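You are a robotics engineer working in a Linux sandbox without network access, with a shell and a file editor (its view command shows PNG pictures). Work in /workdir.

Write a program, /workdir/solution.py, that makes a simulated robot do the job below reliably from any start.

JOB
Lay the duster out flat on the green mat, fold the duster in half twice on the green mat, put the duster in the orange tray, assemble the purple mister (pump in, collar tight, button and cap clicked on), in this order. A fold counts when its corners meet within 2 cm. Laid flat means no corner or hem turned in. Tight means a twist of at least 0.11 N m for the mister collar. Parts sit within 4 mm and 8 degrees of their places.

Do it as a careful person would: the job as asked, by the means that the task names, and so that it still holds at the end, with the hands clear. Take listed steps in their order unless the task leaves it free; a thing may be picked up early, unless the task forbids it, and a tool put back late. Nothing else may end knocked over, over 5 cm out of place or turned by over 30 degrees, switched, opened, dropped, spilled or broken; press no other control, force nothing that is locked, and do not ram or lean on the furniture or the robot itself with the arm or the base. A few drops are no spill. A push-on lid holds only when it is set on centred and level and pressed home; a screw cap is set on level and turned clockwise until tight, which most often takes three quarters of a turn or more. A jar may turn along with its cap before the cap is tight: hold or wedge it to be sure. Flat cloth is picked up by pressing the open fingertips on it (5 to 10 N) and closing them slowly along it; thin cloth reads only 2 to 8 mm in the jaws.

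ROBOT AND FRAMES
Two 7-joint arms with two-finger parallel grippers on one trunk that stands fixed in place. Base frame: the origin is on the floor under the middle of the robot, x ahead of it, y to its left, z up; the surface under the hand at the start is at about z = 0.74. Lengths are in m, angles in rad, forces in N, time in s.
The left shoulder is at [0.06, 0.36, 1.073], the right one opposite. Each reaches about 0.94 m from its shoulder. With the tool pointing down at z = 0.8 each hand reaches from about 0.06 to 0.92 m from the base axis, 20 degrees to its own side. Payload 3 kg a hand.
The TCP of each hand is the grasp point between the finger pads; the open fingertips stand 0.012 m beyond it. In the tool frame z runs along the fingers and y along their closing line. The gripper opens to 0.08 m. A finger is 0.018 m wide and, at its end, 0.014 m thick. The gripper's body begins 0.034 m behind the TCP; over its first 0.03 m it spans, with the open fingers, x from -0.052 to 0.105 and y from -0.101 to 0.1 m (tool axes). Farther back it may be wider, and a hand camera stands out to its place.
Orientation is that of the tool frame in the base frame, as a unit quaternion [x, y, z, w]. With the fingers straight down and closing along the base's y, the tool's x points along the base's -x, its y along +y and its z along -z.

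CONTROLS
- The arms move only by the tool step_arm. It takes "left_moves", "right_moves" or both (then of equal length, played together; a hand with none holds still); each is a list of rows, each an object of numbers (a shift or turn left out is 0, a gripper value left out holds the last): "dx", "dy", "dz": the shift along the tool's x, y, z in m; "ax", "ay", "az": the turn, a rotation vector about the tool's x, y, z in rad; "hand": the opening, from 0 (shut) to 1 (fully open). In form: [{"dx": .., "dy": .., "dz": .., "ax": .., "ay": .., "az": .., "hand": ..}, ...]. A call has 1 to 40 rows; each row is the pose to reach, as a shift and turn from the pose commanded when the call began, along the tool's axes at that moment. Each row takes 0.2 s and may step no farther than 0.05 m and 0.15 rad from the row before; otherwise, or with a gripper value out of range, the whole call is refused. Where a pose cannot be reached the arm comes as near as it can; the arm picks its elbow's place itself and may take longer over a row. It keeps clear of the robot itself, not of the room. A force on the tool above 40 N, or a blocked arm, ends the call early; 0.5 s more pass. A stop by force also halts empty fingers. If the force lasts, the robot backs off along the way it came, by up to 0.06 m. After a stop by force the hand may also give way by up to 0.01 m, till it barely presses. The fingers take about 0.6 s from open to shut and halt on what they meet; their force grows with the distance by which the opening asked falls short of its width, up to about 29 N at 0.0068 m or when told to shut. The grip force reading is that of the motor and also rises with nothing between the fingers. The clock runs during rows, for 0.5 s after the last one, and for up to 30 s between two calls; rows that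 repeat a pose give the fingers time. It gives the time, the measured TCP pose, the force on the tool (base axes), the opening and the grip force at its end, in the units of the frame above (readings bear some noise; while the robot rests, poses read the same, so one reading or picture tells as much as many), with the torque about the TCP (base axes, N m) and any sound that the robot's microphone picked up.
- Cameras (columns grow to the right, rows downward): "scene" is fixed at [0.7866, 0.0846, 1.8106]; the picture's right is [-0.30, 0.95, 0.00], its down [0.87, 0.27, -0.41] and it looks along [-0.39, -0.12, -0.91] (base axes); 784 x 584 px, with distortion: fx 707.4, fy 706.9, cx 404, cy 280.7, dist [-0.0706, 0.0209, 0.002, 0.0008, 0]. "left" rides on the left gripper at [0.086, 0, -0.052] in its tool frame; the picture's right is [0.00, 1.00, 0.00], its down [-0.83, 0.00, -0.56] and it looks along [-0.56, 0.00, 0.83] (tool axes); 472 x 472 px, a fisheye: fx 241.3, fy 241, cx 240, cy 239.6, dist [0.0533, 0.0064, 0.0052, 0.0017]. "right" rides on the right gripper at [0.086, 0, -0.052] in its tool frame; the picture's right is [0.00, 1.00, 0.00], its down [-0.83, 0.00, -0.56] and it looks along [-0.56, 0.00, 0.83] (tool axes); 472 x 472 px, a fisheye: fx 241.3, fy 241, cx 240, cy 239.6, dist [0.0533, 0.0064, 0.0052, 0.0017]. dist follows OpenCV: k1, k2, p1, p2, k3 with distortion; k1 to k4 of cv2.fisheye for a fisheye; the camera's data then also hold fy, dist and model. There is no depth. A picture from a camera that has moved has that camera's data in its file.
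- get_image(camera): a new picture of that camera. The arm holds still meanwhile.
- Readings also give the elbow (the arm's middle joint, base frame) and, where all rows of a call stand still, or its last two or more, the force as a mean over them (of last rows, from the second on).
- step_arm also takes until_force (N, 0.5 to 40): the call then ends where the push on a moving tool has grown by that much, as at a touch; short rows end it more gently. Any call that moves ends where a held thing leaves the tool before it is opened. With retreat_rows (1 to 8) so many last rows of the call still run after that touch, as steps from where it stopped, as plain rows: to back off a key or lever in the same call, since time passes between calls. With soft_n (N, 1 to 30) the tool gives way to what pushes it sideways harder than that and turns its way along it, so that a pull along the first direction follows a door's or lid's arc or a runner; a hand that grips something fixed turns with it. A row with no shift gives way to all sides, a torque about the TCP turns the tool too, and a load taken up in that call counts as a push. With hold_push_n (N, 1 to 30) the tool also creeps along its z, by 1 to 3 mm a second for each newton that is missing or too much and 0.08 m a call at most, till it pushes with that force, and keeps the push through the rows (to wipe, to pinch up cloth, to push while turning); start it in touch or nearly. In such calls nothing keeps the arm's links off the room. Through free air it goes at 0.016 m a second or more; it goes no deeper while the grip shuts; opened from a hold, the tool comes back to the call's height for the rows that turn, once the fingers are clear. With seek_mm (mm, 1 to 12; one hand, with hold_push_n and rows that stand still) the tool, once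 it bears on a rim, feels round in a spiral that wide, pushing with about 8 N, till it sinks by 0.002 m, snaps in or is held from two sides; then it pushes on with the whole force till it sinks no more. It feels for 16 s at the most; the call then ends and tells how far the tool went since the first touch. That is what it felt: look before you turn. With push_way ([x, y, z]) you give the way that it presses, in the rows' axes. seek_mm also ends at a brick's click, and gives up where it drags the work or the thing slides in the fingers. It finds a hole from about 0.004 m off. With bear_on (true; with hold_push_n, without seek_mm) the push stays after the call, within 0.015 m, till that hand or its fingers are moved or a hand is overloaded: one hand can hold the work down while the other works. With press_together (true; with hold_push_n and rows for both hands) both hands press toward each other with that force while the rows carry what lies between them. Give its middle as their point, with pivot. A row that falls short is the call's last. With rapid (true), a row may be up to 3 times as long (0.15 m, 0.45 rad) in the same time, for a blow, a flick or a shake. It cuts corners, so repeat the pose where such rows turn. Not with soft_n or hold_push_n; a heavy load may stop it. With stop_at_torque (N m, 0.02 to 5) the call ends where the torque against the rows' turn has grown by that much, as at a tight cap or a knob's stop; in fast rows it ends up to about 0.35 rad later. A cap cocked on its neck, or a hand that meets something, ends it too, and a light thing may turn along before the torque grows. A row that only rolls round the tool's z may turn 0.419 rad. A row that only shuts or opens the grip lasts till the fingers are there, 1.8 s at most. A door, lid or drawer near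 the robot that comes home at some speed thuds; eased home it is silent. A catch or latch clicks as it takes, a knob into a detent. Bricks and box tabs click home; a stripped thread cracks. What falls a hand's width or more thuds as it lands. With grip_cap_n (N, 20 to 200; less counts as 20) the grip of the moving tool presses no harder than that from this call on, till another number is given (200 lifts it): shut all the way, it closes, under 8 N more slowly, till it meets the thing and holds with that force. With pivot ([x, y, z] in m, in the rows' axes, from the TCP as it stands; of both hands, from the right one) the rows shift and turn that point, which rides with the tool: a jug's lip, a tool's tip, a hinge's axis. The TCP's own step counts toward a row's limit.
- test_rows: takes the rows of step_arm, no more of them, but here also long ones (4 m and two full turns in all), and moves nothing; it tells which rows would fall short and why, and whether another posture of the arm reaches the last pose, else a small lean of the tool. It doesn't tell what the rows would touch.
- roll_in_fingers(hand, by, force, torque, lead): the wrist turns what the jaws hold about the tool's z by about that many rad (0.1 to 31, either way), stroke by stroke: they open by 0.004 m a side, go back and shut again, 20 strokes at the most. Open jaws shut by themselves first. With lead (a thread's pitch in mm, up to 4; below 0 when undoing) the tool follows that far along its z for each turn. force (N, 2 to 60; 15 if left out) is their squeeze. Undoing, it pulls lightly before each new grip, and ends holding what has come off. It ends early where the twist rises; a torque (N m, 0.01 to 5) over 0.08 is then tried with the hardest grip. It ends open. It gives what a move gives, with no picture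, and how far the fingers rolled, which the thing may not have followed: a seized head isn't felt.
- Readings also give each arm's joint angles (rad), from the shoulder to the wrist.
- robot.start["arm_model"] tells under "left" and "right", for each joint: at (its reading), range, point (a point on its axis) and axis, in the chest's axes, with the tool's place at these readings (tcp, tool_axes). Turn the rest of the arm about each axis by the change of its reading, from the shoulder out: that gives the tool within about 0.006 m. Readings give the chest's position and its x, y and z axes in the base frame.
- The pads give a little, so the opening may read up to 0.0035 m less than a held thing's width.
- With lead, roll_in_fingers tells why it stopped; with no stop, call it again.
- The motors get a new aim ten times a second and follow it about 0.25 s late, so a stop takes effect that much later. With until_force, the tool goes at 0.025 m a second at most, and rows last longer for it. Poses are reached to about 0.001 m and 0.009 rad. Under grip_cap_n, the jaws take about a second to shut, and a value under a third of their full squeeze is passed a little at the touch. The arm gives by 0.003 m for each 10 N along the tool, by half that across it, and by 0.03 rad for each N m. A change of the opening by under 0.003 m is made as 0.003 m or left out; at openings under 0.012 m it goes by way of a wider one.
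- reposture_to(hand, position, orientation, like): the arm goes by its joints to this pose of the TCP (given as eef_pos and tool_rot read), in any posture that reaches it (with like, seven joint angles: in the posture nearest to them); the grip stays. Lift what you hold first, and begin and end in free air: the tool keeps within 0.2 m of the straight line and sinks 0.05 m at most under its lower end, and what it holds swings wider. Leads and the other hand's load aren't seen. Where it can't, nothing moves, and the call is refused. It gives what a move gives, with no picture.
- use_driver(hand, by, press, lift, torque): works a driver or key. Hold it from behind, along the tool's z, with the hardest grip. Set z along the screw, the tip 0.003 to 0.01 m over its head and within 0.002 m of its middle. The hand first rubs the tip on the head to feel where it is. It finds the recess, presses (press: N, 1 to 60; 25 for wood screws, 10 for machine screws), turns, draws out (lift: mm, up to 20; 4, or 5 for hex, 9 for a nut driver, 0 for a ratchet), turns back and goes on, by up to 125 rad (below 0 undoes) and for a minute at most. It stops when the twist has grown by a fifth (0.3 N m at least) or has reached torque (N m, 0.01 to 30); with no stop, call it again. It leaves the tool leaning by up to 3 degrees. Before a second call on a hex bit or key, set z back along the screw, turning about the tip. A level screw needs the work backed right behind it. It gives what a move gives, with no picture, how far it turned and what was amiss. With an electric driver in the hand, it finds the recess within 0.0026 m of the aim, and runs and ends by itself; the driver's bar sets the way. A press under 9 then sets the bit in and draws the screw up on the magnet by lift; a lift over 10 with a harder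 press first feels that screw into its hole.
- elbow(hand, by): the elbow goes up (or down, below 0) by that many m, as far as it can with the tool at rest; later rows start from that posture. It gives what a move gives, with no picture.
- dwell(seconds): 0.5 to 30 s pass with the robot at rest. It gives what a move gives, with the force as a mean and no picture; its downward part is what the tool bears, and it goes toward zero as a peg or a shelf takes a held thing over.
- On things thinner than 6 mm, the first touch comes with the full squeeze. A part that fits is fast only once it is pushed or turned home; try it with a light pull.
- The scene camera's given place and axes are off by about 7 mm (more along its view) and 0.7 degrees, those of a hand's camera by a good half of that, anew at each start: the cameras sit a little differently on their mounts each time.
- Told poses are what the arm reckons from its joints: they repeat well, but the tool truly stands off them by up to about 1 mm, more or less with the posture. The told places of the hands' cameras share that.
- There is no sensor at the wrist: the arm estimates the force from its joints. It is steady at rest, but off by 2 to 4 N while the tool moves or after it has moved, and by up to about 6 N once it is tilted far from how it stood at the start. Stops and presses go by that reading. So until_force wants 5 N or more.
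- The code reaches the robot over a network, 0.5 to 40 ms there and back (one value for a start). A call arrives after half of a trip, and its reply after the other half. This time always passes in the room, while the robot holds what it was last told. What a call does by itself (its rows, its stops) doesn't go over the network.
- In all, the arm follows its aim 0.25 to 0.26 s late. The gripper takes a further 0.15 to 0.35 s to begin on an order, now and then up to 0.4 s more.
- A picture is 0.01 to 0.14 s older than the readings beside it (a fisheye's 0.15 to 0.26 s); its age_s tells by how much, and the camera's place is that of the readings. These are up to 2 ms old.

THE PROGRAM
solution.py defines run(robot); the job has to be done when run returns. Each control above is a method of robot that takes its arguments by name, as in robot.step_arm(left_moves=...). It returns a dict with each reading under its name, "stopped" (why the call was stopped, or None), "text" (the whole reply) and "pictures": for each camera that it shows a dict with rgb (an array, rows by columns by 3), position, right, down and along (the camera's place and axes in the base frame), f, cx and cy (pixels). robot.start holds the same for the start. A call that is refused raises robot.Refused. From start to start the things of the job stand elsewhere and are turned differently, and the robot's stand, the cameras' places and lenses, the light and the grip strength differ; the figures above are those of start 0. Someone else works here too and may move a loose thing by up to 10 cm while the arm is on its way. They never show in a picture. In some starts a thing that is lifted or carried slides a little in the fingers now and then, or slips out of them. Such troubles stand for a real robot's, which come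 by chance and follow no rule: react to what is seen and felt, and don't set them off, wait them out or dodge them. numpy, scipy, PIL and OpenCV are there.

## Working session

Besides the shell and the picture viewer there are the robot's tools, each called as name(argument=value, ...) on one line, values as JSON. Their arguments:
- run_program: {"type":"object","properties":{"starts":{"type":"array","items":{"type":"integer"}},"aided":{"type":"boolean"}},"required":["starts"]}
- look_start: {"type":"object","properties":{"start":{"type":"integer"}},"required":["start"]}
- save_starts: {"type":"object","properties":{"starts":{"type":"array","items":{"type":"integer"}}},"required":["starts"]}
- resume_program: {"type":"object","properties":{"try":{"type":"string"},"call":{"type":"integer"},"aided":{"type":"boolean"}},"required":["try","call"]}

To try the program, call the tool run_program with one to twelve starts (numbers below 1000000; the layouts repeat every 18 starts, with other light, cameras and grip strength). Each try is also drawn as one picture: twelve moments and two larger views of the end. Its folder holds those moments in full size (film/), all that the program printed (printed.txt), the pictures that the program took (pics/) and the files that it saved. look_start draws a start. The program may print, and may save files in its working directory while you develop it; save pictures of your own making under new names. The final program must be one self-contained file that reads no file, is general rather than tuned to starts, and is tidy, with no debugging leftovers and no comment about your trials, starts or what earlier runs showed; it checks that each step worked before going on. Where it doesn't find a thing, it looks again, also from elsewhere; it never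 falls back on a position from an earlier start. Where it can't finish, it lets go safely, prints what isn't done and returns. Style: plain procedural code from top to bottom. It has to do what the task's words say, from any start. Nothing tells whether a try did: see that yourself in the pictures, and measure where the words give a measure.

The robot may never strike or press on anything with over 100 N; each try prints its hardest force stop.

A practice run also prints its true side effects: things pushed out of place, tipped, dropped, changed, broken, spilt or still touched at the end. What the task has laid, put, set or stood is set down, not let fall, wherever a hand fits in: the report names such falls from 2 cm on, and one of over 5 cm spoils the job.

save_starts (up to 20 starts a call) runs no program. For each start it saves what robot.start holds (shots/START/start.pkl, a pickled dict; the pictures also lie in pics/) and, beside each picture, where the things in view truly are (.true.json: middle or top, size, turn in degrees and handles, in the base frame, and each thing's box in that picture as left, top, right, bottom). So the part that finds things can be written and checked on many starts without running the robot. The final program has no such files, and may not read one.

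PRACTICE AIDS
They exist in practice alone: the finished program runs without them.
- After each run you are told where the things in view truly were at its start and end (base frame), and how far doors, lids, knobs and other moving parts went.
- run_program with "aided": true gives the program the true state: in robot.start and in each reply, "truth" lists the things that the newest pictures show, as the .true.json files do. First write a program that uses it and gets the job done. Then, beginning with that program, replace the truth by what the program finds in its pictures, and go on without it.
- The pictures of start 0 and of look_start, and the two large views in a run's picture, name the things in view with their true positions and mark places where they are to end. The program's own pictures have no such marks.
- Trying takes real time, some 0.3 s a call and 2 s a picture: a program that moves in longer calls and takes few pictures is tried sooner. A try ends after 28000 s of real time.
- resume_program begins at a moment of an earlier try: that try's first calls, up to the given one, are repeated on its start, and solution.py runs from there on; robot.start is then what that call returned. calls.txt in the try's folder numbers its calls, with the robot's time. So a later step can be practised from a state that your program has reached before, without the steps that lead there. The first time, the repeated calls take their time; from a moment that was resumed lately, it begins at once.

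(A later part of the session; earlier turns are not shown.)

View /workdir/v/z.png

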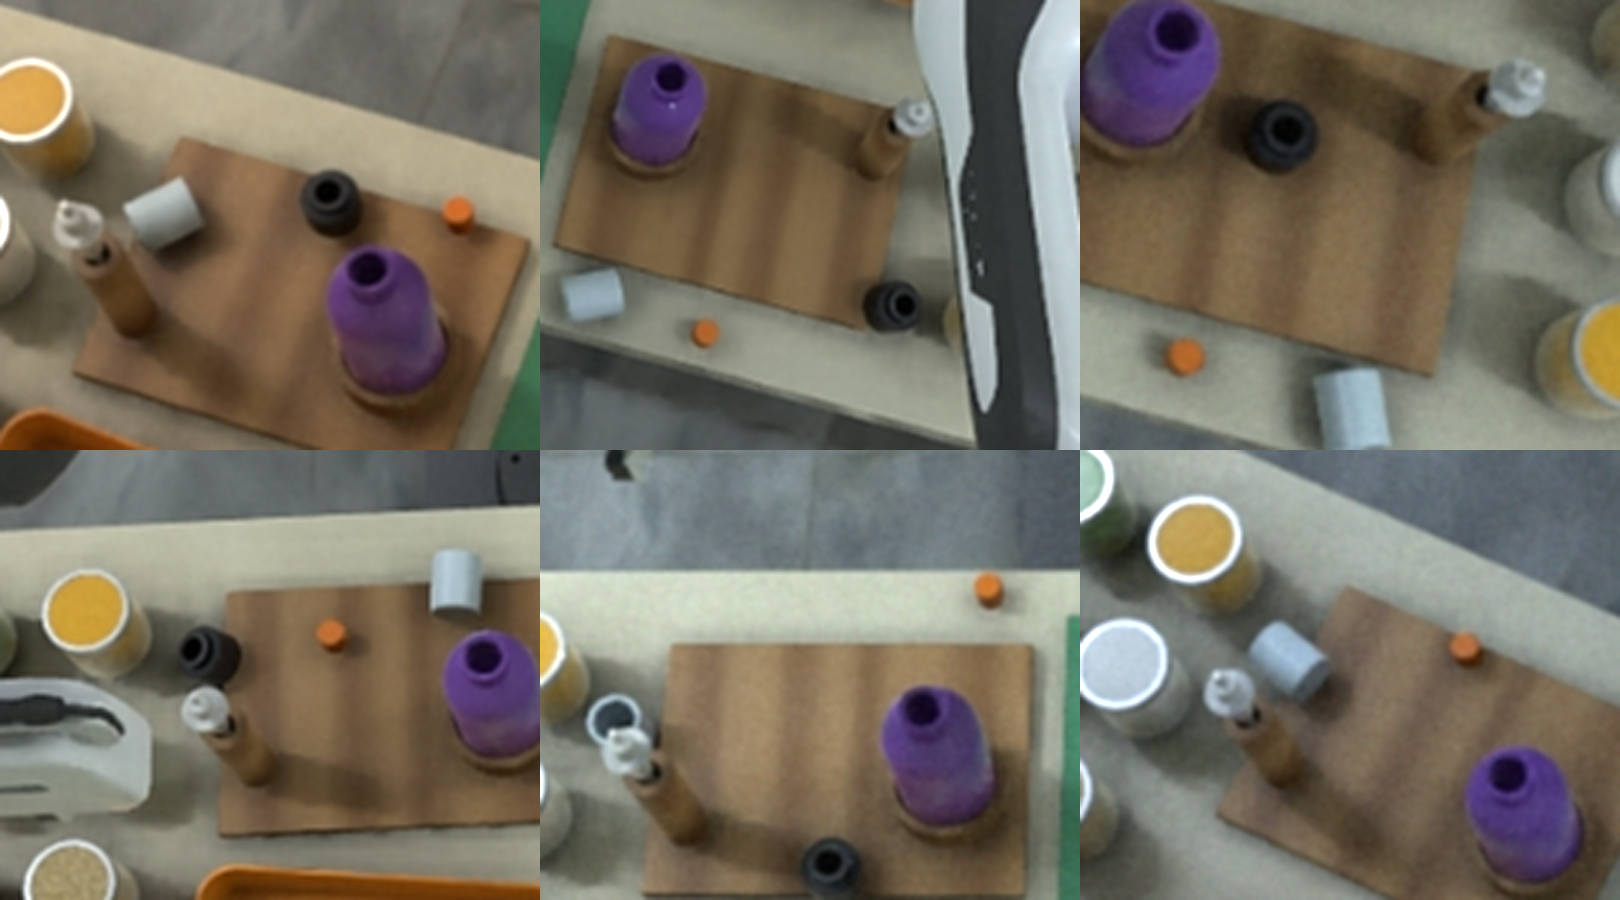

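```bash
mkdir -p /workdir/dev; cd /workdir; cat > dev/base.py <<'EOF'
import time, pickle, json, os
import numpy as np
import cv2
from scipy.spatial.transform import Rotation as Rot

DOWN = np.diag([-1.0, 1.0, -1.0])
HANDS = ("left", "right")
S = {}

def rot(axis, a):
    return Rot.from_rotvec(np.asarray(axis, float) * a).as_matrix()

def down(yaw=0.0, pitch=0.0, roll=0.0):
    """pitch > 0 raises the camera side"""
    return rot([0, 0, 1], yaw) @ DOWN @ rot([0, 1, 0], pitch) @ rot([1, 0, 0], roll)

def note(r):
    S["last"] = r
    return r

def pose(h):
    r = S["last"]
    return np.array(r[h + "_eef_pos"]), Rot.from_quat(r[h + "_tool_rot"]).as_matrix()

def rows_to(p0, R0, path, step=0.045, turn=0.14):
    pass

def move(goals, step=0.045, turn=0.14, n=None, hold=0, **kw):
    """goals: {hand: (p, R, opening)}"""
    need = 1
    G = {}
    for h, g in goals.items():
        p0, R0 = pose(h)
        p = p0 if g[0] is None else np.array(g[0], float)
        R = R0 if g[1] is None else g[1]
        d = R0.T @ (p - p0); a = Rot.from_matrix(R0.T @ R).as_rotvec()
        need = max(need, int(np.ceil(np.linalg.norm(d) / step)), int(np.ceil(np.linalg.norm(a) / turn)))
        G[h] = (d, a, g[2] if len(g) > 2 else None)
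    need = max(need, n or 1)
    args = {}
    for h, (d, a, o) in G.items():
        rows = []
        for i in list(range(1, need + 1)) + [need] * hold:
            t = i / need
            row = dict(zip(("dx", "dy", "dz", "ax", "ay", "az"), map(float, np.r_[d * t, a * t])))
            if o is not None: row["hand"] = float(o)
            rows.append(row)
        args[h + "_moves"] = rows
    t0 = time.time()
    r = note(S["robot"].step_arm(**args, **kw))
    print(f"move {list(goals)} rows {need} real {time.time()-t0:.1f}s t={r['time']} stop={r['stopped']}", {h: (r[h+'_eef_pos'], r[h+'_force'], r[h+'_gripper_width']) for h in goals}, 'pics', list(r.get('pictures', {})), flush=True)
    return r

def snap(cam, name=None):
    t0 = time.time()
    r = S["robot"].get_image(camera=cam)
    print(f"snap {cam} {name} real {time.time()-t0:.1f}", flush=True)
    if name:
        pickle.dump(r, open(f"{name}.pkl", "wb"))
    return r["pictures"][cam]

def begin(robot):
    S["robot"] = robot
    note(robot.start)
EOF
cat > dev/e1.py <<'EOF'
def run(robot):
    begin(robot)
    print(os.getcwd(), os.listdir('.'), os.path.exists('/workdir/dev'))
    T = {x['name']: x for x in robot.start['truth']} if isinstance(robot.start['truth'], list) else robot.start['truth']
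    print(T)
    r = move({'left': ([0.53, 0.10, 1.0], down(0, -0.55)), 'right': ([0.43, -0.26, 0.95], down(0, -0.3))})
    print(r['text'])
    snap('left', 'a1'); snap('right', 'a2')
    r = move({'left': ([0.50, 0.30, 1.0], down(0, 0)), 'right': ([0.44, -0.188, 0.90], down(0, 0))})
    snap('right', 'a3')
    r = move({'right': ([0.459, -0.335, 0.91], down(0, 0))})
    snap('right', 'a4')
    r = move({'right': ([0.36, -0.25, 0.91], down(0, 0))})
    r = move({'right': ([0.34, -0.29, 0.83], down(0, 0))})
    snap('right', 'a5')
    r = move({'right': ([0.36, -0.25, 1.0], down(0, 0))})
    print(r.keys())
EOF
cat dev/base.py dev/e1.py > solution.py
```

```text
(no output)
```

run_program(starts=[0], aided=true)

```text
start 0: the program ran to its end; ended at 9 s after 11 calls; force stops 0; side effects: none; picture: runs/002_start0/film.png
truly, at the start (base frame, m): duster middle [0.553, 0.104, 0.759], its own corners [[0.503, 0.028, 0.744], [0.453, 0.104, 0.749], [0.626, 0.138, 0.744], [0.663, 0.053, 0.745]], 32% lying open; green mat top [0.525, 0.068, 0.743], turned 90.0 degrees; duster tray top [0.64, -0.265, 0.744], turned -94.0 degrees; mister pump middle [0.459, -0.335, 0.817], turned -90.0 degrees; mister collar middle [0.368, -0.254, 0.76], turned -96.0 degrees; spray button middle [0.353, -0.185, 0.756], turned -23.0 degrees; mister cap middle [0.404, -0.337, 0.762], turned -43.0 degrees; mister bottle middle [0.44, -0.188, 0.81], turned -90.0 degrees; turmeric pot middle [0.375, -0.425, 0.767], turned 90.0 degrees; salt pot middle [0.455, -0.425, 0.767], turned 90.0 degrees; mister board middle [0.425, -0.25, 0.786], turned -90.0 degrees; coriander pot middle [0.535, -0.425, 0.767], turned 90.0 degrees; cardamom pot middle [0.375, -0.507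, 0.767], turned 90.0 degrees; pepper pot middle [0.455, -0.507, 0.767], turned 90.0 degrees; chilli pot middle [0.535, -0.507, 0.767], turned 90.0 degrees; cumin pot middle [0.615, -0.425, 0.767], turned 90.0 degrees
truly, at the end (base frame, m): duster middle [0.553, 0.104, 0.759], its own corners [[0.503, 0.028, 0.744], [0.453, 0.104, 0.749], [0.626, 0.138, 0.744], [0.663, 0.053, 0.745]], 32% lying open; green mat top [0.525, 0.068, 0.743], turned 90.0 degrees; duster tray top [0.64, -0.265, 0.744], turned -94.0 degrees; mister pump middle [0.459, -0.335, 0.817], turned -90.0 degrees; mister collar middle [0.368, -0.254, 0.76], turned -96.0 degrees; spray button middle [0.353, -0.185, 0.756], turned -23.0 degrees; mister cap middle [0.404, -0.337, 0.762], turned -43.0 degrees; mister bottle middle [0.44, -0.188, 0.81], turned -90.0 degrees; blue tape gun middle [0.518, 0.334, 0.769], turned 0.0 degrees; mister board middle [0.425, -0.25, 0.786], turned -90.0 degrees; turmeric pot middle [0.375, -0.425, 0.767], turned 90.0 degrees; salt pot middle [0.455, -0.425, 0.767], turned 90.0 degrees; brown carton right wall middle [0.485, 0.49, 0.744], turned to 2.0 degrees (shut 90.0, open 0.0); brown carton right top flap middle [0.57, 0.49, 0.744], turned to -0.0 degrees (shut 90.0, open 0.0); mango pickle tub middle [0.672, 0.467, 0.774], turned -90.0 degrees; brown carton back wall middle [0.485, 0.52, 0.751], turned to 178.0 degrees (shut 90.0, open 0.0)
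truly, parts that move: brown carton right wall turns from 90 (shut) to 0 (open) degrees: 2 at the start, 2 to 2 on the way, 2 at the end; brown carton right top flap turns from 90 (shut) to 0 (open) degrees: -0 at the start, -0 to -0 on the way, -0 at the end; brown carton back wall turns from 90 (shut) to 0 (open) degrees: 178 at the start, 178 to 178 on the way, 178 at the end
, 0.767], 'size': [0.05, 0.05, 0.054], 'yaw': 90.0, 'tilt': 0, 'foot_top_z': [0.74, 0.794]}, 'cumin pot': {'name': 'cumin pot', 'centre': [0.615, -0.425, 0.767], 'size': [0.05, 0.05, 0.054], 'yaw': 90.0, 'tilt': 0, 'foot_top_z': [0.74, 0.794]}}
move ['left', 'right'] rows 4 real 1.3s t=1.5 stop=None {'left': ([0.5296, 0.1001, 1.0], [0.3, -0.2, 0.7], 0.08), 'right': ([0.4306, -0.2604, 0.9505], [-3.4, -0.3, -0.2], 0.08)} pics []
time: 1.5
left_eef_pos: [0.5296, 0.1001, 1.0]
left_tool_rot: [0.0, 0.962, 0.002, 0.272]
left_force: [0.3, -0.2, 0.7]
left_torque: [0.05, 0.06, 0.0]
left_gripper_width: 0.08
left_finger_force: 0.1
left_joint angles: [0.271, -0.063, 0.216, 2.478, -0.815, 0.33, 1.216]
left_elbow: [0.1142, 0.3269, 1.3931]
right_eef_pos: [0.4306, -0.2604, 0.9505]
right_tool_rot: [0.001, 0.989, -0.002, 0.149]
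right_force: [-3.4, -0.3, -0.2]
right_torque: [0.12, -0.4, 0.02]
right_gripper_width: 0.08
right_finger_force: 0.1
right_joint angles: [0.047, -0.396, 0.271, 2.934, 0.03, 0.307, 0.286]
right_elbow: [0.011, -0.3399, 1.395]
left joints allow a turn about the tool's z of: [4.887, -0.873]
right joints allow a turn about the tool's z of: [2.618, -4.712]
chest position: [0.0002, 0.0, 1.0728]
chest axes: [[1.0, 0.0, -0.0003], [0.0, 1.0, -0.0001], [0.0003, 0.0001, 1.0]]
snap left a1 real 1.7
snap right a2 real 1.2
move ['left', 'right'] rows 5 real 1.7s t=3.4 stop=None {'left': ([0.5003, 0.2998, 0.9989], [0.2, 0.5, 0.3], 0.08), 'right': ([0.4394, -0.1875, 0.9002], [-3.2, -1.2, -1.8], 0.08)} pics []
snap right a3 real 1.3
move ['right'] rows 4 real 1.1s t=4.8 stop=None {'right': ([0.4584, -0.3353, 0.9099], [-2.7, 2.0, 0.0], 0.08)} pics []
snap right a4 real 1.3
move ['right'] rows 3 real 1.0s t=6.0 stop=None {'right': ([0.3598, -0.2507, 0.9092], [0.4, -2.7, -2.0], 0.08)} pics []
move ['right'] rows 3 real 2.1s t=7.4 stop=None {'right': ([0.3402, -0.2896, 0.8298], [-0.9, -1.3, 0.7], 0.08)} pics []
snap right a5 real 1.3
move ['right'] rows 4 real 1.3s t=8.8 stop=None {'right': ([0.3596, -0.2492, 1.0005], [-1.8, 0.9, -0.3], 0.08)} pics []
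dict_keys(['stopped', 'text', 'time', 'left_eef_pos', 'left_tool_rot', 'left_force', 'left_torque', 'left_gripper_width', 'left_finger_force', 'left_joint angles', 'left_elbow', 'right_eef_pos', 'right_tool_rot', 'right_force', 'right_torque', 'right_gripper_width', 'right_finger_force', 'right_joint angles', 'right_elbow', "right joints allow a turn about the tool's z of", 'chest position', 'chest axes', 'truth', 'pictures'])
```

```bash
cd /workdir; ls -R runs | head -60; head -c 600 runs/002_start0/printed.txt; cat runs/002_start0/calls.txt
```

```text
runs:
002_start0

runs/002_start0:
a1.pkl
a2.pkl
a3.pkl
a4.pkl
a5.pkl
calls.txt
film
film.png
pics
printed.txt
solution.py

runs/002_start0/film:
00_0s.png
01_0s.png
02_0s.png
03_6s.png
04_6s.png
05_6s.png
06_6s.png
07_6s.png
08_6s.png
09_9s.png
10_9s.png
11_9s.png

runs/002_start0/pics:
000_left.json
000_left.png
000_right.json
000_right.png
000_scene.json
000_scene.png
002_left.json
002_left.png
003_right.json
003_right.png
005_right.json
005_right.png
007_right.json
007_right.png
011_right.json
011_right.png
/workdir/runs/002_start0 ['.link', 'solution.py', 'printed.txt', 'pics'] True
{'duster': {'name': 'duster', 'centre': [0.553, 0.104, 0.759], 'corners': [[0.453, 0.104, 0.749], [0.495, 0.016, 0.754], [0.663, 0.053, 0.745], [0.648, 0.194, 0.752]], 'top_z': 0.8, 'own_corners': [[0.503, 0.028, 0.744], [0.453, 0.104, 0.749], [0.626, 0.138, 0.744], [0.663, 0.053, 0.745]], 'lies_open': 0.32}, 'green mat': {'name': 'green mat', 'top': [0.525, 0.068, 0.743], 'size': [0.39, 0.39], 'yaw': 90.0}, 'duster tray': {'name': 'duster tray', 'top': [0.64, -0.265, 0.744], 'size': [0.196, 0.196], 'yaw': -94.0}, 'm1 1.5 s step_arm
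2 1.6 s get_image
3 1.6 s get_image
4 3.4 s step_arm
5 3.4 s get_image
6 4.8 s step_arm
7 4.8 s get_image
8 6.0 s step_arm
9 7.4 s step_arm
10 7.4 s get_image
11 8.8 s step_arm
```

```bash
cd /workdir; cat > dev/mont.py <<'EOF'
import sys, cv2, numpy as np
def mont(ims, cols=3, scale=1.0, gain=1.0, labels=None):
    ims=[cv2.resize(i,None,fx=scale,fy=scale,interpolation=cv2.INTER_CUBIC if scale>1 else cv2.INTER_AREA) for i in ims]
    ims=[np.clip(i.astype(np.float32)*gain,0,255).astype(np.uint8) for i in ims]
    ims=[cv2.cvtColor(i,cv2.COLOR_GRAY2BGR) if i.ndim==2 else i for i in ims]
    h=max(i.shape[0] for i in ims); w=max(i.shape[1] for i in ims)
    rows=(len(ims)+cols-1)//cols
    out=np.zeros((rows*h,cols*w,3),np.uint8)
    for k,i in enumerate(ims):
        if labels: cv2.putText(i,str(labels[k]),(4,16),0,0.5,(0,255,255),1)
        out[k//cols*h:k//cols*h+i.shape[0],k%cols*w:k%cols*w+i.shape[1]]=i
    return out
if __name__=='__main__':
    out,cols,scale,gain=sys.argv[1],int(sys.argv[2]),float(sys.argv[3]),float(sys.argv[4])
    fs=sys.argv[5:]
    cv2.imwrite(out,mont([cv2.imread(f) for f in fs],cols,scale,gain,[f.split('/')[-1][:-4] for f in fs]))
EOF
P=runs/002_start0/pics; python3 dev/mont.py v/a.png 2 1.7 1.4 $P/002_left.png $P/005_right.png $P/007_right.png $P/011_right.png
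```

```text
(no output)
```

View /workdir/v/a.png

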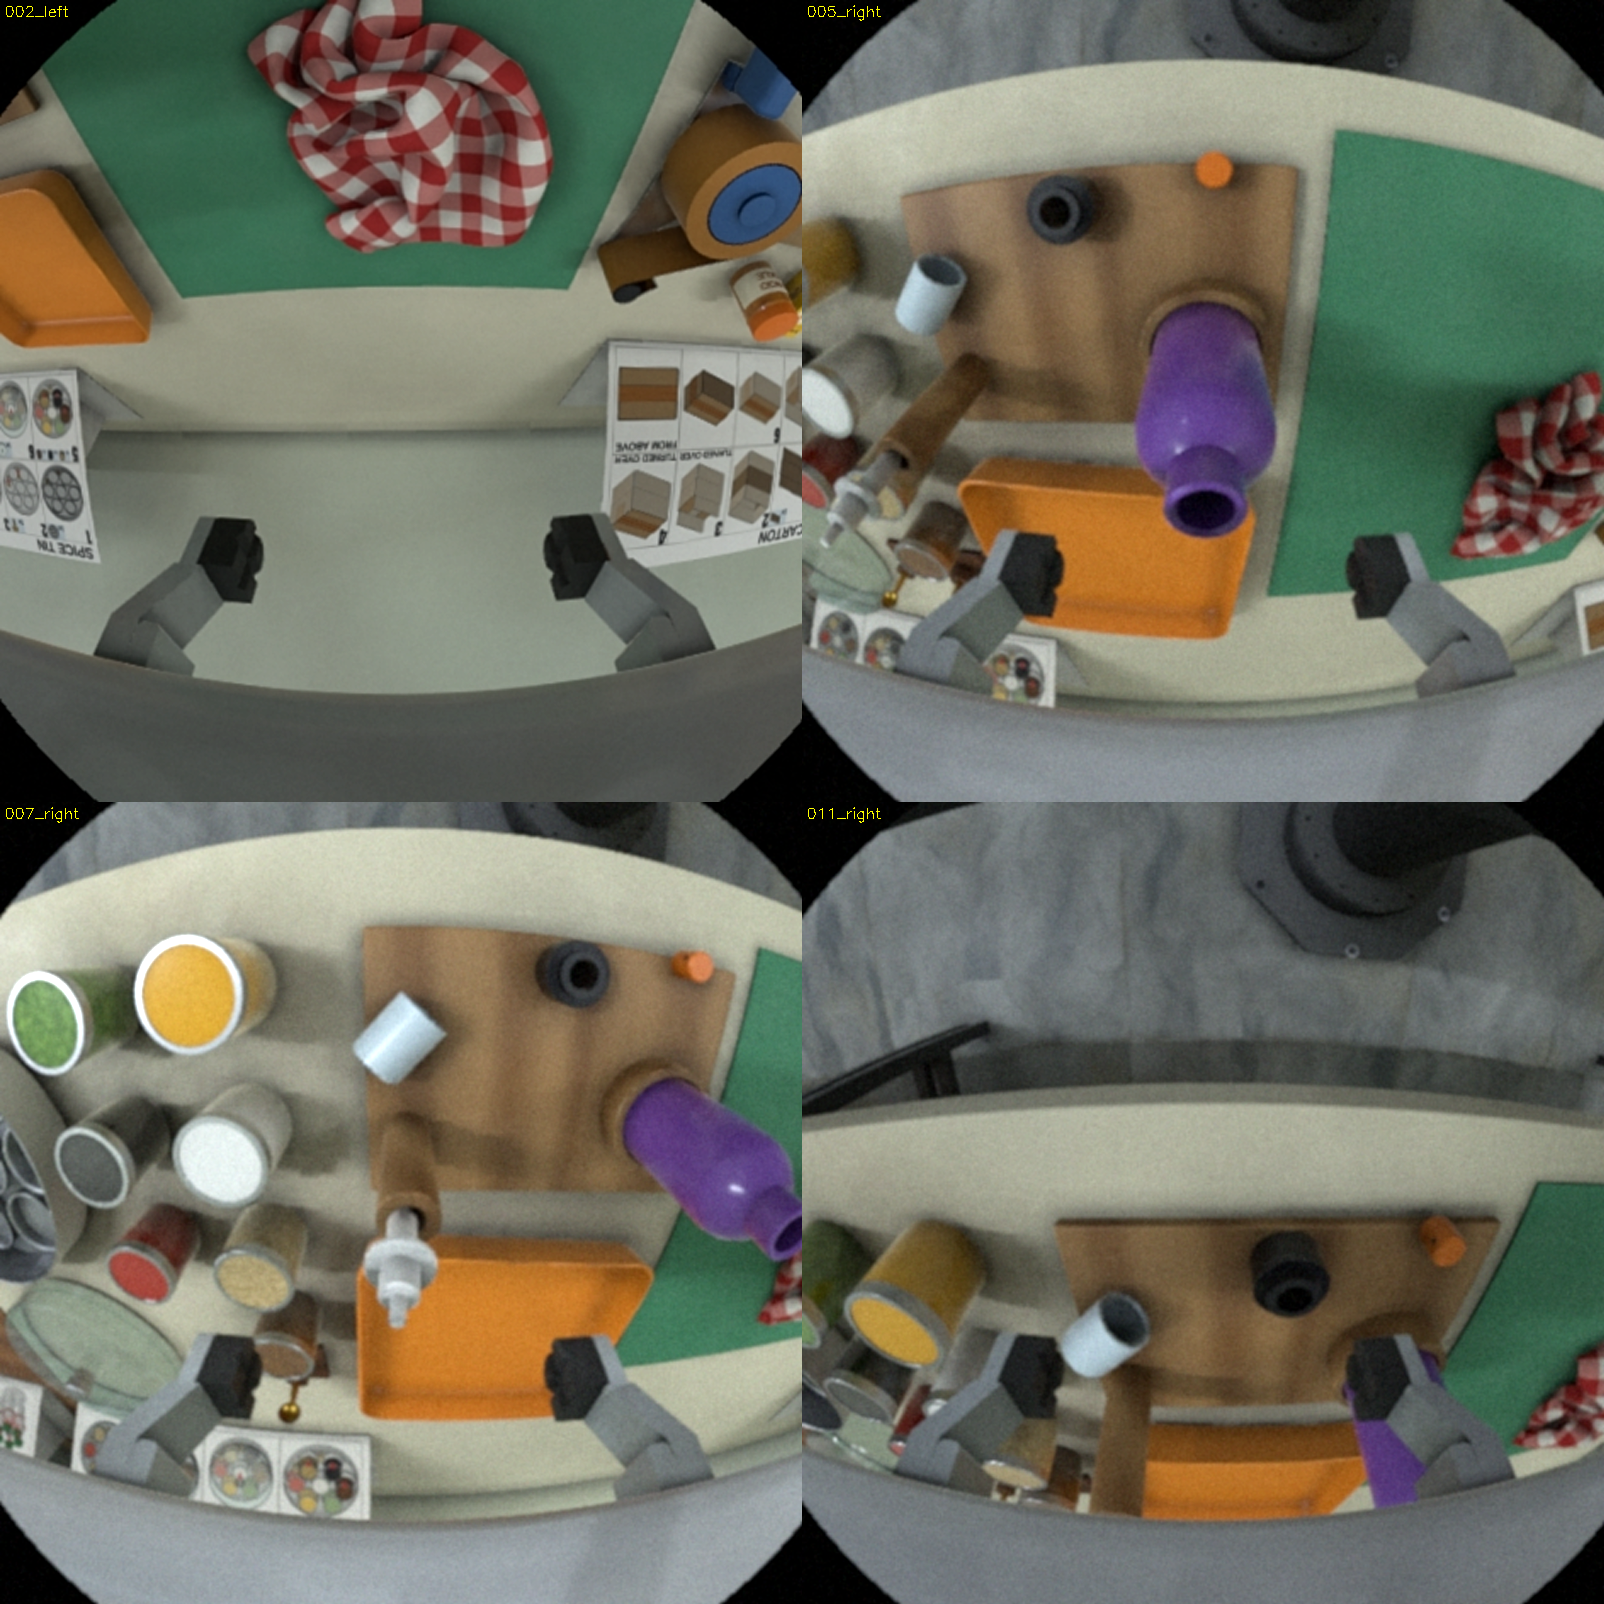

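```bash
cd /workdir; cat > dev/e2.py <<'EOF'
def duster():
    return [x for x in S['last']['truth'] if x['name']=='duster'][0]

def pinch(h, xy, yaw, w=0.04, z=0.743):
    move({h: ([xy[0], xy[1], 0.83], down(yaw), w/0.08)})
    move({h: ([xy[0], xy[1], 0.775], down(yaw))})
    move({h: ([xy[0], xy[1], 0.745], down(yaw))}, until_force=5, n=3)
    rows=[{'hand': max(0.0, w/0.08*(1-i/8))} for i in range(0,11)]
    t0=time.time()
    r=note(S['robot'].step_arm(**{h+'_moves':rows}, hold_push_n=7))
    print('pinch', time.time()-t0, r['time'], r['stopped'], r[h+'_eef_pos'], r[h+'_force'], r[h+'_gripper_width'], r[h+'_finger_force'])

def run(robot):
    begin(robot)
    move({'left': ([0.50, 0.10, 1.0], down(0, 0.59)), 'right': ([0.45, -0.30, 1.05], down(np.pi/2, -0.6))})
    snap('left')
    pinch('left', [0.64, 0.175], 0.0)
    snap('left')
    move({'left': ([0.6, 0.15, 0.9], down(0))})
    snap('left'); snap('right')
    move({'left': ([0.55, 0.07, 1.22], down(0))}, hold=3)
    snap('right'); snap('scene')
    print(duster())
    move({'left': ([0.62, 0.14, 1.05], down(0))})
    move({'left': ([0.40, -0.03, 0.79], down(0))}, step=0.03)
    snap('right'); snap('scene')
    move({'left': (None, None, 0.6)}, hold=3)
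    move({'left': ([0.40, -0.03, 0.90], down(0))})
    move({'left': ([0.50, 0.10, 1.0], down(0, 0.59))})
    snap('left')
    print(duster())
EOF
cat dev/base.py dev/e2.py > solution.py
```

```text
(no output)
```

run_program(starts=[0], aided=true)

```text
start 0: the program ran to its end; ended at 30 s after 21 calls; force stops 0; side effects: none; picture: runs/003_start0/film.png
truly, at the start (base frame, m): duster middle [0.553, 0.104, 0.759], its own corners [[0.503, 0.028, 0.744], [0.453, 0.104, 0.749], [0.626, 0.138, 0.744], [0.663, 0.053, 0.745]], 32% lying open; green mat top [0.525, 0.068, 0.743], turned 90.0 degrees; duster tray top [0.64, -0.265, 0.744], turned -94.0 degrees; mister pump middle [0.459, -0.335, 0.817], turned -90.0 degrees; mister collar middle [0.368, -0.254, 0.76], turned -96.0 degrees; spray button middle [0.353, -0.185, 0.756], turned -23.0 degrees; mister cap middle [0.404, -0.337, 0.762], turned -43.0 degrees; mister bottle middle [0.44, -0.188, 0.81], turned -90.0 degrees; turmeric pot middle [0.375, -0.425, 0.767], turned 90.0 degrees; salt pot middle [0.455, -0.425, 0.767], turned 90.0 degrees; mister board middle [0.425, -0.25, 0.786], turned -90.0 degrees; coriander pot middle [0.535, -0.425, 0.767], turned 90.0 degrees; cardamom pot middle [0.375, -0.507, 0.767], turned 90.0 degrees; pepper pot middle [0.455, -0.507, 0.767], turned 90.0 degrees; chilli pot middle [0.535, -0.507, 0.767], turned 90.0 degrees; cumin pot middle [0.615, -0.425, 0.767], turned 90.0 degrees
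truly, at the end (base frame, m): duster middle [0.478, 0.018, 0.755], its own corners [[0.596, 0.071, 0.762], [0.49, 0.147, 0.744], [0.389, -0.021, 0.751], [0.487, 0.102, 0.76]], 39% lying open; green mat top [0.525, 0.068, 0.743], turned 90.0 degrees; duster tray top [0.64, -0.265, 0.744], turned -94.0 degrees; mister pump middle [0.459, -0.335, 0.817], turned -90.0 degrees; mister collar middle [0.368, -0.254, 0.76], turned -96.0 degrees; spray button middle [0.353, -0.185, 0.756], turned -23.0 degrees; mister cap middle [0.404, -0.337, 0.762], turned -43.0 degrees; mister bottle middle [0.44, -0.188, 0.81], turned -90.0 degrees; mister board middle [0.425, -0.25, 0.786], turned -90.0 degrees; salt pot middle [0.455, -0.425, 0.767], turned 90.0 degrees; turmeric pot middle [0.375, -0.425, 0.767], turned 90.0 degrees; coriander pot middle [0.535, -0.425, 0.767], turned 90.0 degrees; blue tape gun middle [0.518, 0.334, 0.769], turned 0.0 degrees; pepper pot middle [0.455, -0.507, 0.767], turned 90.0 degrees; cumin pot middle [0.615, -0.425, 0.767], turned 90.0 degrees; cardamom pot middle [0.375, -0.507, 0.767], turned 90.0 degrees
truly, parts that move: brown carton right top flap turns from 90 (shut) to 0 (open) degrees: -0 at the start, -0 to -0 on the way, -0 at the end
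move ['left', 'right'] rows 12 real 2.0s t=3.0 stop=None {'left': ([0.4991, 0.0998, 0.9997], [0.5, -0.1, 0.3], 0.08), 'right': ([0.4497, -0.3005, 1.0497], [-0.8, -1.8, 0.1], 0.08)} pics []
snap left None real 1.4
move ['left'] rows 6 real 1.3s t=4.9 stop=None {'left': ([0.6405, 0.1751, 0.8299], [1.4, 0.9, 0.5], 0.04)} pics []
move ['left'] rows 2 real 0.9s t=5.9 stop=None {'left': ([0.6398, 0.1744, 0.7753], [0.9, 0.0, 0.8], 0.04)} pics []
move ['left'] rows 3 real 3.8s t=7.5 stop=stopped in row 3 (left hand): the force on the tool changed by as much as was asked; the commanded pose now lies on the row's line, as far along as the tool got {'left': ([0.6402, 0.1755, 0.7576], [1.4, 1.0, 1.1], 0.04)} pics []
pinch 16.77460765838623 15.6 None [0.6416, 0.1748, 0.7576] [1.4, 0.0, 7.6] 0.0062 8.2
snap left None real 2.0
move ['left'] rows 4 real 3.2s t=17.0 stop=None {'left': ([0.5986, 0.151, 0.8961], [1.8, 0.3, -0.9], 0.0031)} pics []
snap left None real 1.4
snap right None real 2.5
move ['left'] rows 8 real 6.4s t=19.8 stop=None {'left': ([0.5498, 0.0698, 1.2202], [-0.3, 1.2, -0.8], 0.0031)} pics []
snap right None real 1.4
snap scene None real 1.5
{'name': 'duster', 'centre': [0.527, 0.067, 1.073], 'corners': [[0.452, 0.069, 0.97], [0.556, 0.017, 0.969], [0.602, 0.033, 0.989], [0.524, 0.14, 0.974]], 'top_z': 1.226, 'own_corners': [[0.539, 0.034, 0.898], [0.524, 0.14, 0.974], [0.536, 0.07, 1.184], [0.553, 0.1, 1.026]], 'lies_open': 0.11}
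move ['left'] rows 5 real 3.5s t=21.4 stop=None {'left': ([0.6211, 0.1401, 1.0507], [0.1, -0.8, 1.1], 0.0031)} pics []
move ['left'] rows 13 real 8.7s t=24.6 stop=None {'left': ([0.4011, -0.0301, 0.789], [0.6, 0.5, -0.8], 0.0031)} pics []
snap right None real 1.5
snap scene None real 1.6
move ['left'] rows 1 real 4.1s t=26.8 stop=None {'left': ([0.4007, -0.0304, 0.7889], [0.2, 0.6, -0.8], 0.0479)} pics []
move ['left'] rows 3 real 2.2s t=28.0 stop=None {'left': ([0.4002, -0.03, 0.9006], [0.4, -1.1, 0.0], 0.0479)} pics []
move ['left'] rows 5 real 1.6s t=29.7 stop=None {'left': ([0.4987, 0.1006, 0.9998], [0.9, -0.7, -1.8], 0.0479)} pics []
snap left None real 2.1
{'name': 'duster', 'centre': [0.478, 0.018, 0.755], 'corners': [[0.352, -0.022, 0.757], [0.508, -0.054, 0.754], [0.611, 0.031, 0.747], [0.49, 0.147, 0.744]], 'top_z': 0.793, 'own_corners': [[0.596, 0.071, 0.762], [0.49, 0.147, 0.744], [0.389, -0.021, 0.751], [0.487, 0.102, 0.76]], 'lies_open': 0.39}
```

```bash
cd /workdir; P=runs/003_start0/pics; python3 dev/mont.py v/a.png 3 1.0 1.3 $(ls $P/*_left.png $P/*_right.png | grep -v /000 | sort)
```

```text
(no output)
```

View /workdir/v/a.png

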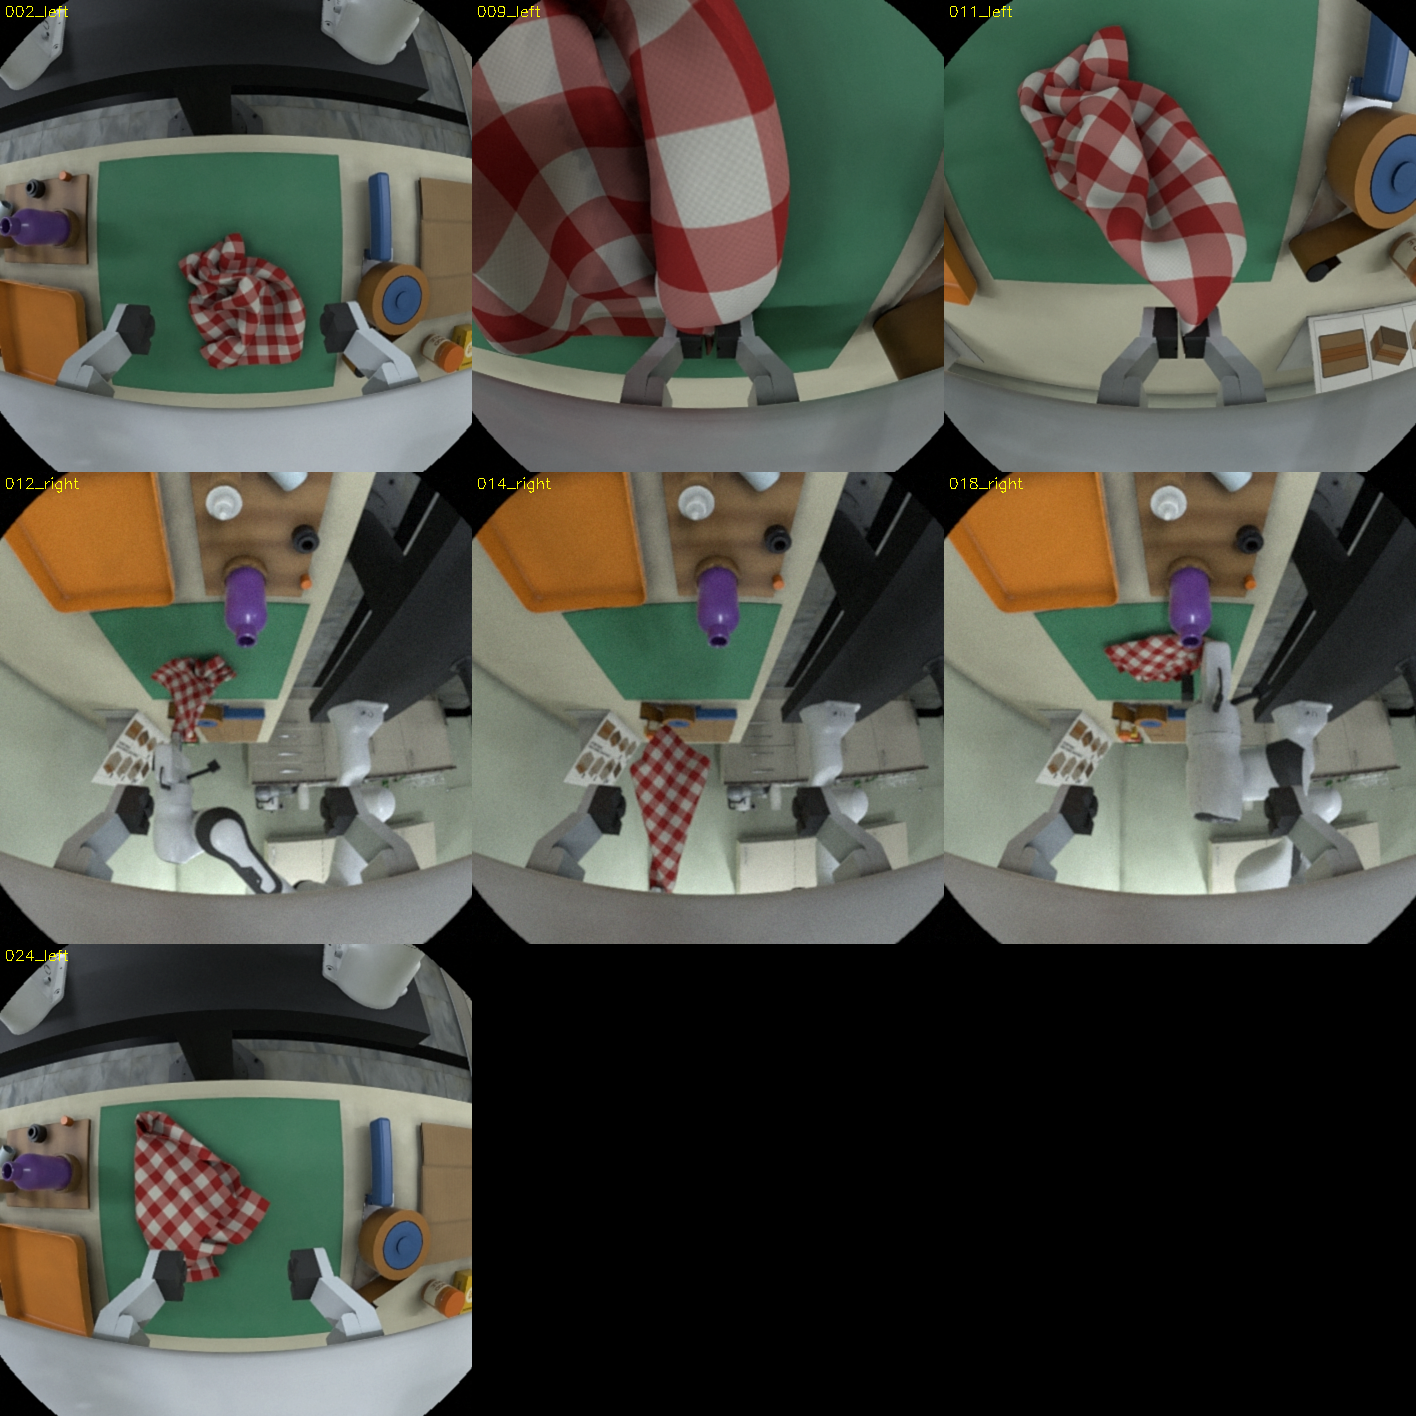

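View /workdir/runs/003_start0/film.png

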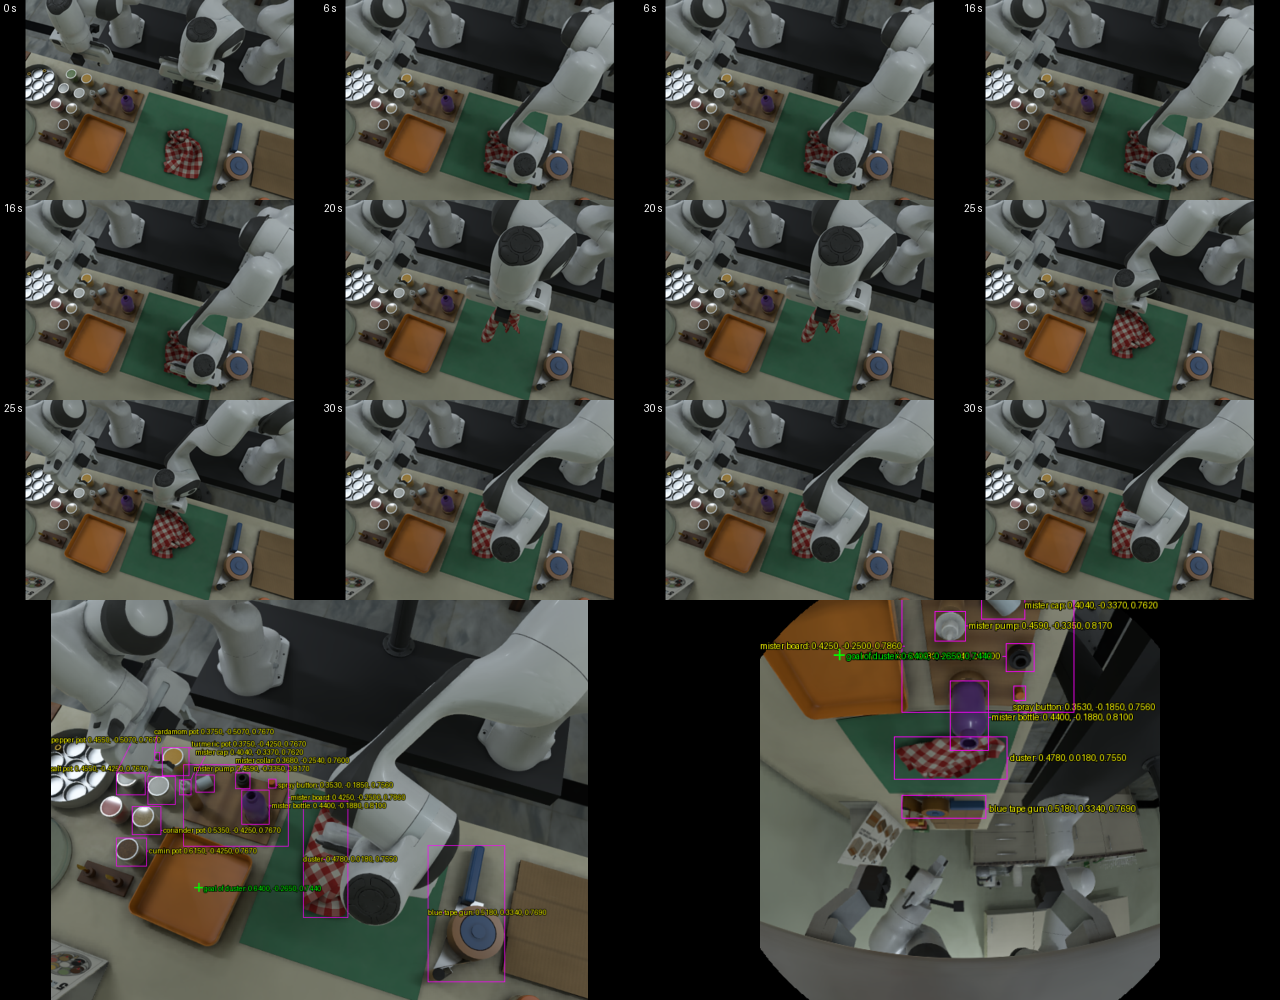

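```bash
cd /workdir; cat > dev/cam.py <<'EOF'
def cam_axes(pic):
    u, _, vt = np.linalg.svd(np.array([pic["right"], pic["down"], pic["along"]], float))
    return u @ vt

def project(pic, pts):
    pts = np.asarray(pts, float)
    c = (pts.reshape(-1, 3) - pic["position"]) @ cam_axes(pic).T
    k = pic["dist"]
    if pic["model"] == "fisheye":
        r = np.hypot(c[:, 0], c[:, 1]) + 1e-12
        t = np.arctan2(r, c[:, 2])
        s = t * (1 + k[0] * t**2 + k[1] * t**4 + k[2] * t**6 + k[3] * t**8) / r
        x, y = c[:, 0] * s, c[:, 1] * s
    else:
        a, b = c[:, 0] / c[:, 2], c[:, 1] / c[:, 2]
        q = a * a + b * b
        s = 1 + k[0] * q + k[1] * q**2 + k[4] * q**3
        x = a * s + 2 * k[2] * a * b + k[3] * (q + 2 * a * a)
        y = b * s + k[2] * (q + 2 * b * b) + 2 * k[3] * a * b
    return np.stack([pic["f"] * x + pic["cx"], pic["fy"] * y + pic["cy"]], -1).reshape(pts.shape[:-1] + (2,))

def top_view(pic, centre, half, z, res=0.001):
    """rows run along -x ... columns along -y: seen from above with the robot at the bottom"""
    n = int(round(2 * half / res))
    g = half - (np.arange(n) + 0.5) * res
    X, Y = np.meshgrid(centre[0] + g, centre[1] + g, indexing="ij")
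    uv = project(pic, np.stack([X, Y, np.full_like(X, z)], -1)).astype(np.float32)
    return cv2.remap(pic["rgb"], uv[..., 0], uv[..., 1], cv2.INTER_CUBIC)
EOF
cat > dev/e3.py <<'EOF'
def duster():
    return [x for x in S['last']['truth'] if x['name']=='duster'][0]
MAT=np.array([0.525,0.068])
def look(h='left', name=None):
    r=S['robot'].get_image(camera=h); S['last']['truth']=r['truth']
    pic=r['pictures'][h]
    im=top_view(pic,MAT,0.25,0.745)[...,::-1].copy()
    for i,c in enumerate(duster()['own_corners']):
        p=(int((MAT[1]+0.25-c[1])*1000),int((MAT[0]+0.25-c[0])*1000))
        cv2.circle(im,p,3,(255,255,0),1); cv2.putText(im,f'{i}:{(c[2]-0.743)*1000:.0f}',(p[0]+4,p[1]),0,0.4,(0,255,255),1)
    S['n']=S.get('n',0)+1
    cv2.imwrite(f'top{S["n"]:02d}.png',im)
    print('LOOK',S['n'],duster())
    return np.array(duster()['own_corners'])

def pinch(G, w=0.03):
    move({h: ([xy[0], xy[1], 0.83], down(yaw), w/0.08) for h,(xy,yaw) in G.items()})
    move({h: ([xy[0], xy[1], 0.766], down(yaw)) for h,(xy,yaw) in G.items()})
    for h,(xy,yaw) in G.items():
        move({h: ([xy[0], xy[1], 0.750], down(yaw))}, until_force=5, n=2)
        rows=[{'hand': max(0.0, w/0.08*(1-i/4))} for i in range(0,6)]
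        t0=time.time()
        r=note(S['robot'].step_arm(**{h+'_moves':rows}, hold_push_n=7))
        print('pinch', time.time()-t0, r['time'], r['stopped'], r[h+'_eef_pos'], r[h+'_force'], r[h+'_gripper_width'], r[h+'_finger_force'])

VIEW=([0.56,0.068,1.05],down(0,0.35),1)
def run(robot):
    begin(robot)
    move({'left': VIEW, 'right': ([0.45, -0.30, 1.05], down(0))})
    c=look()
    pinch({'left':(c[1][:2]+[0.0,-0.012],np.pi/2)})
    move({'left': ([0.50, 0.10, 1.16], down(0))}, hold=2)
    snap('left')
    move({'left': ([0.525, -0.07, 1.13], down(0))}, hold=2)
    move({'left': ([0.525, 0.22, 0.78], down(0))}, step=0.03)
    move({'right': ([0.56,0.0,1.0], down(0,0.35))})
    look('right')
EOF
cat dev/base.py dev/cam.py dev/e3.py > solution.py; tail -3 runs/003_start0/calls.txt
```

```text
19 28.0 s step_arm
20 29.7 s step_arm
21 29.8 s get_image
```

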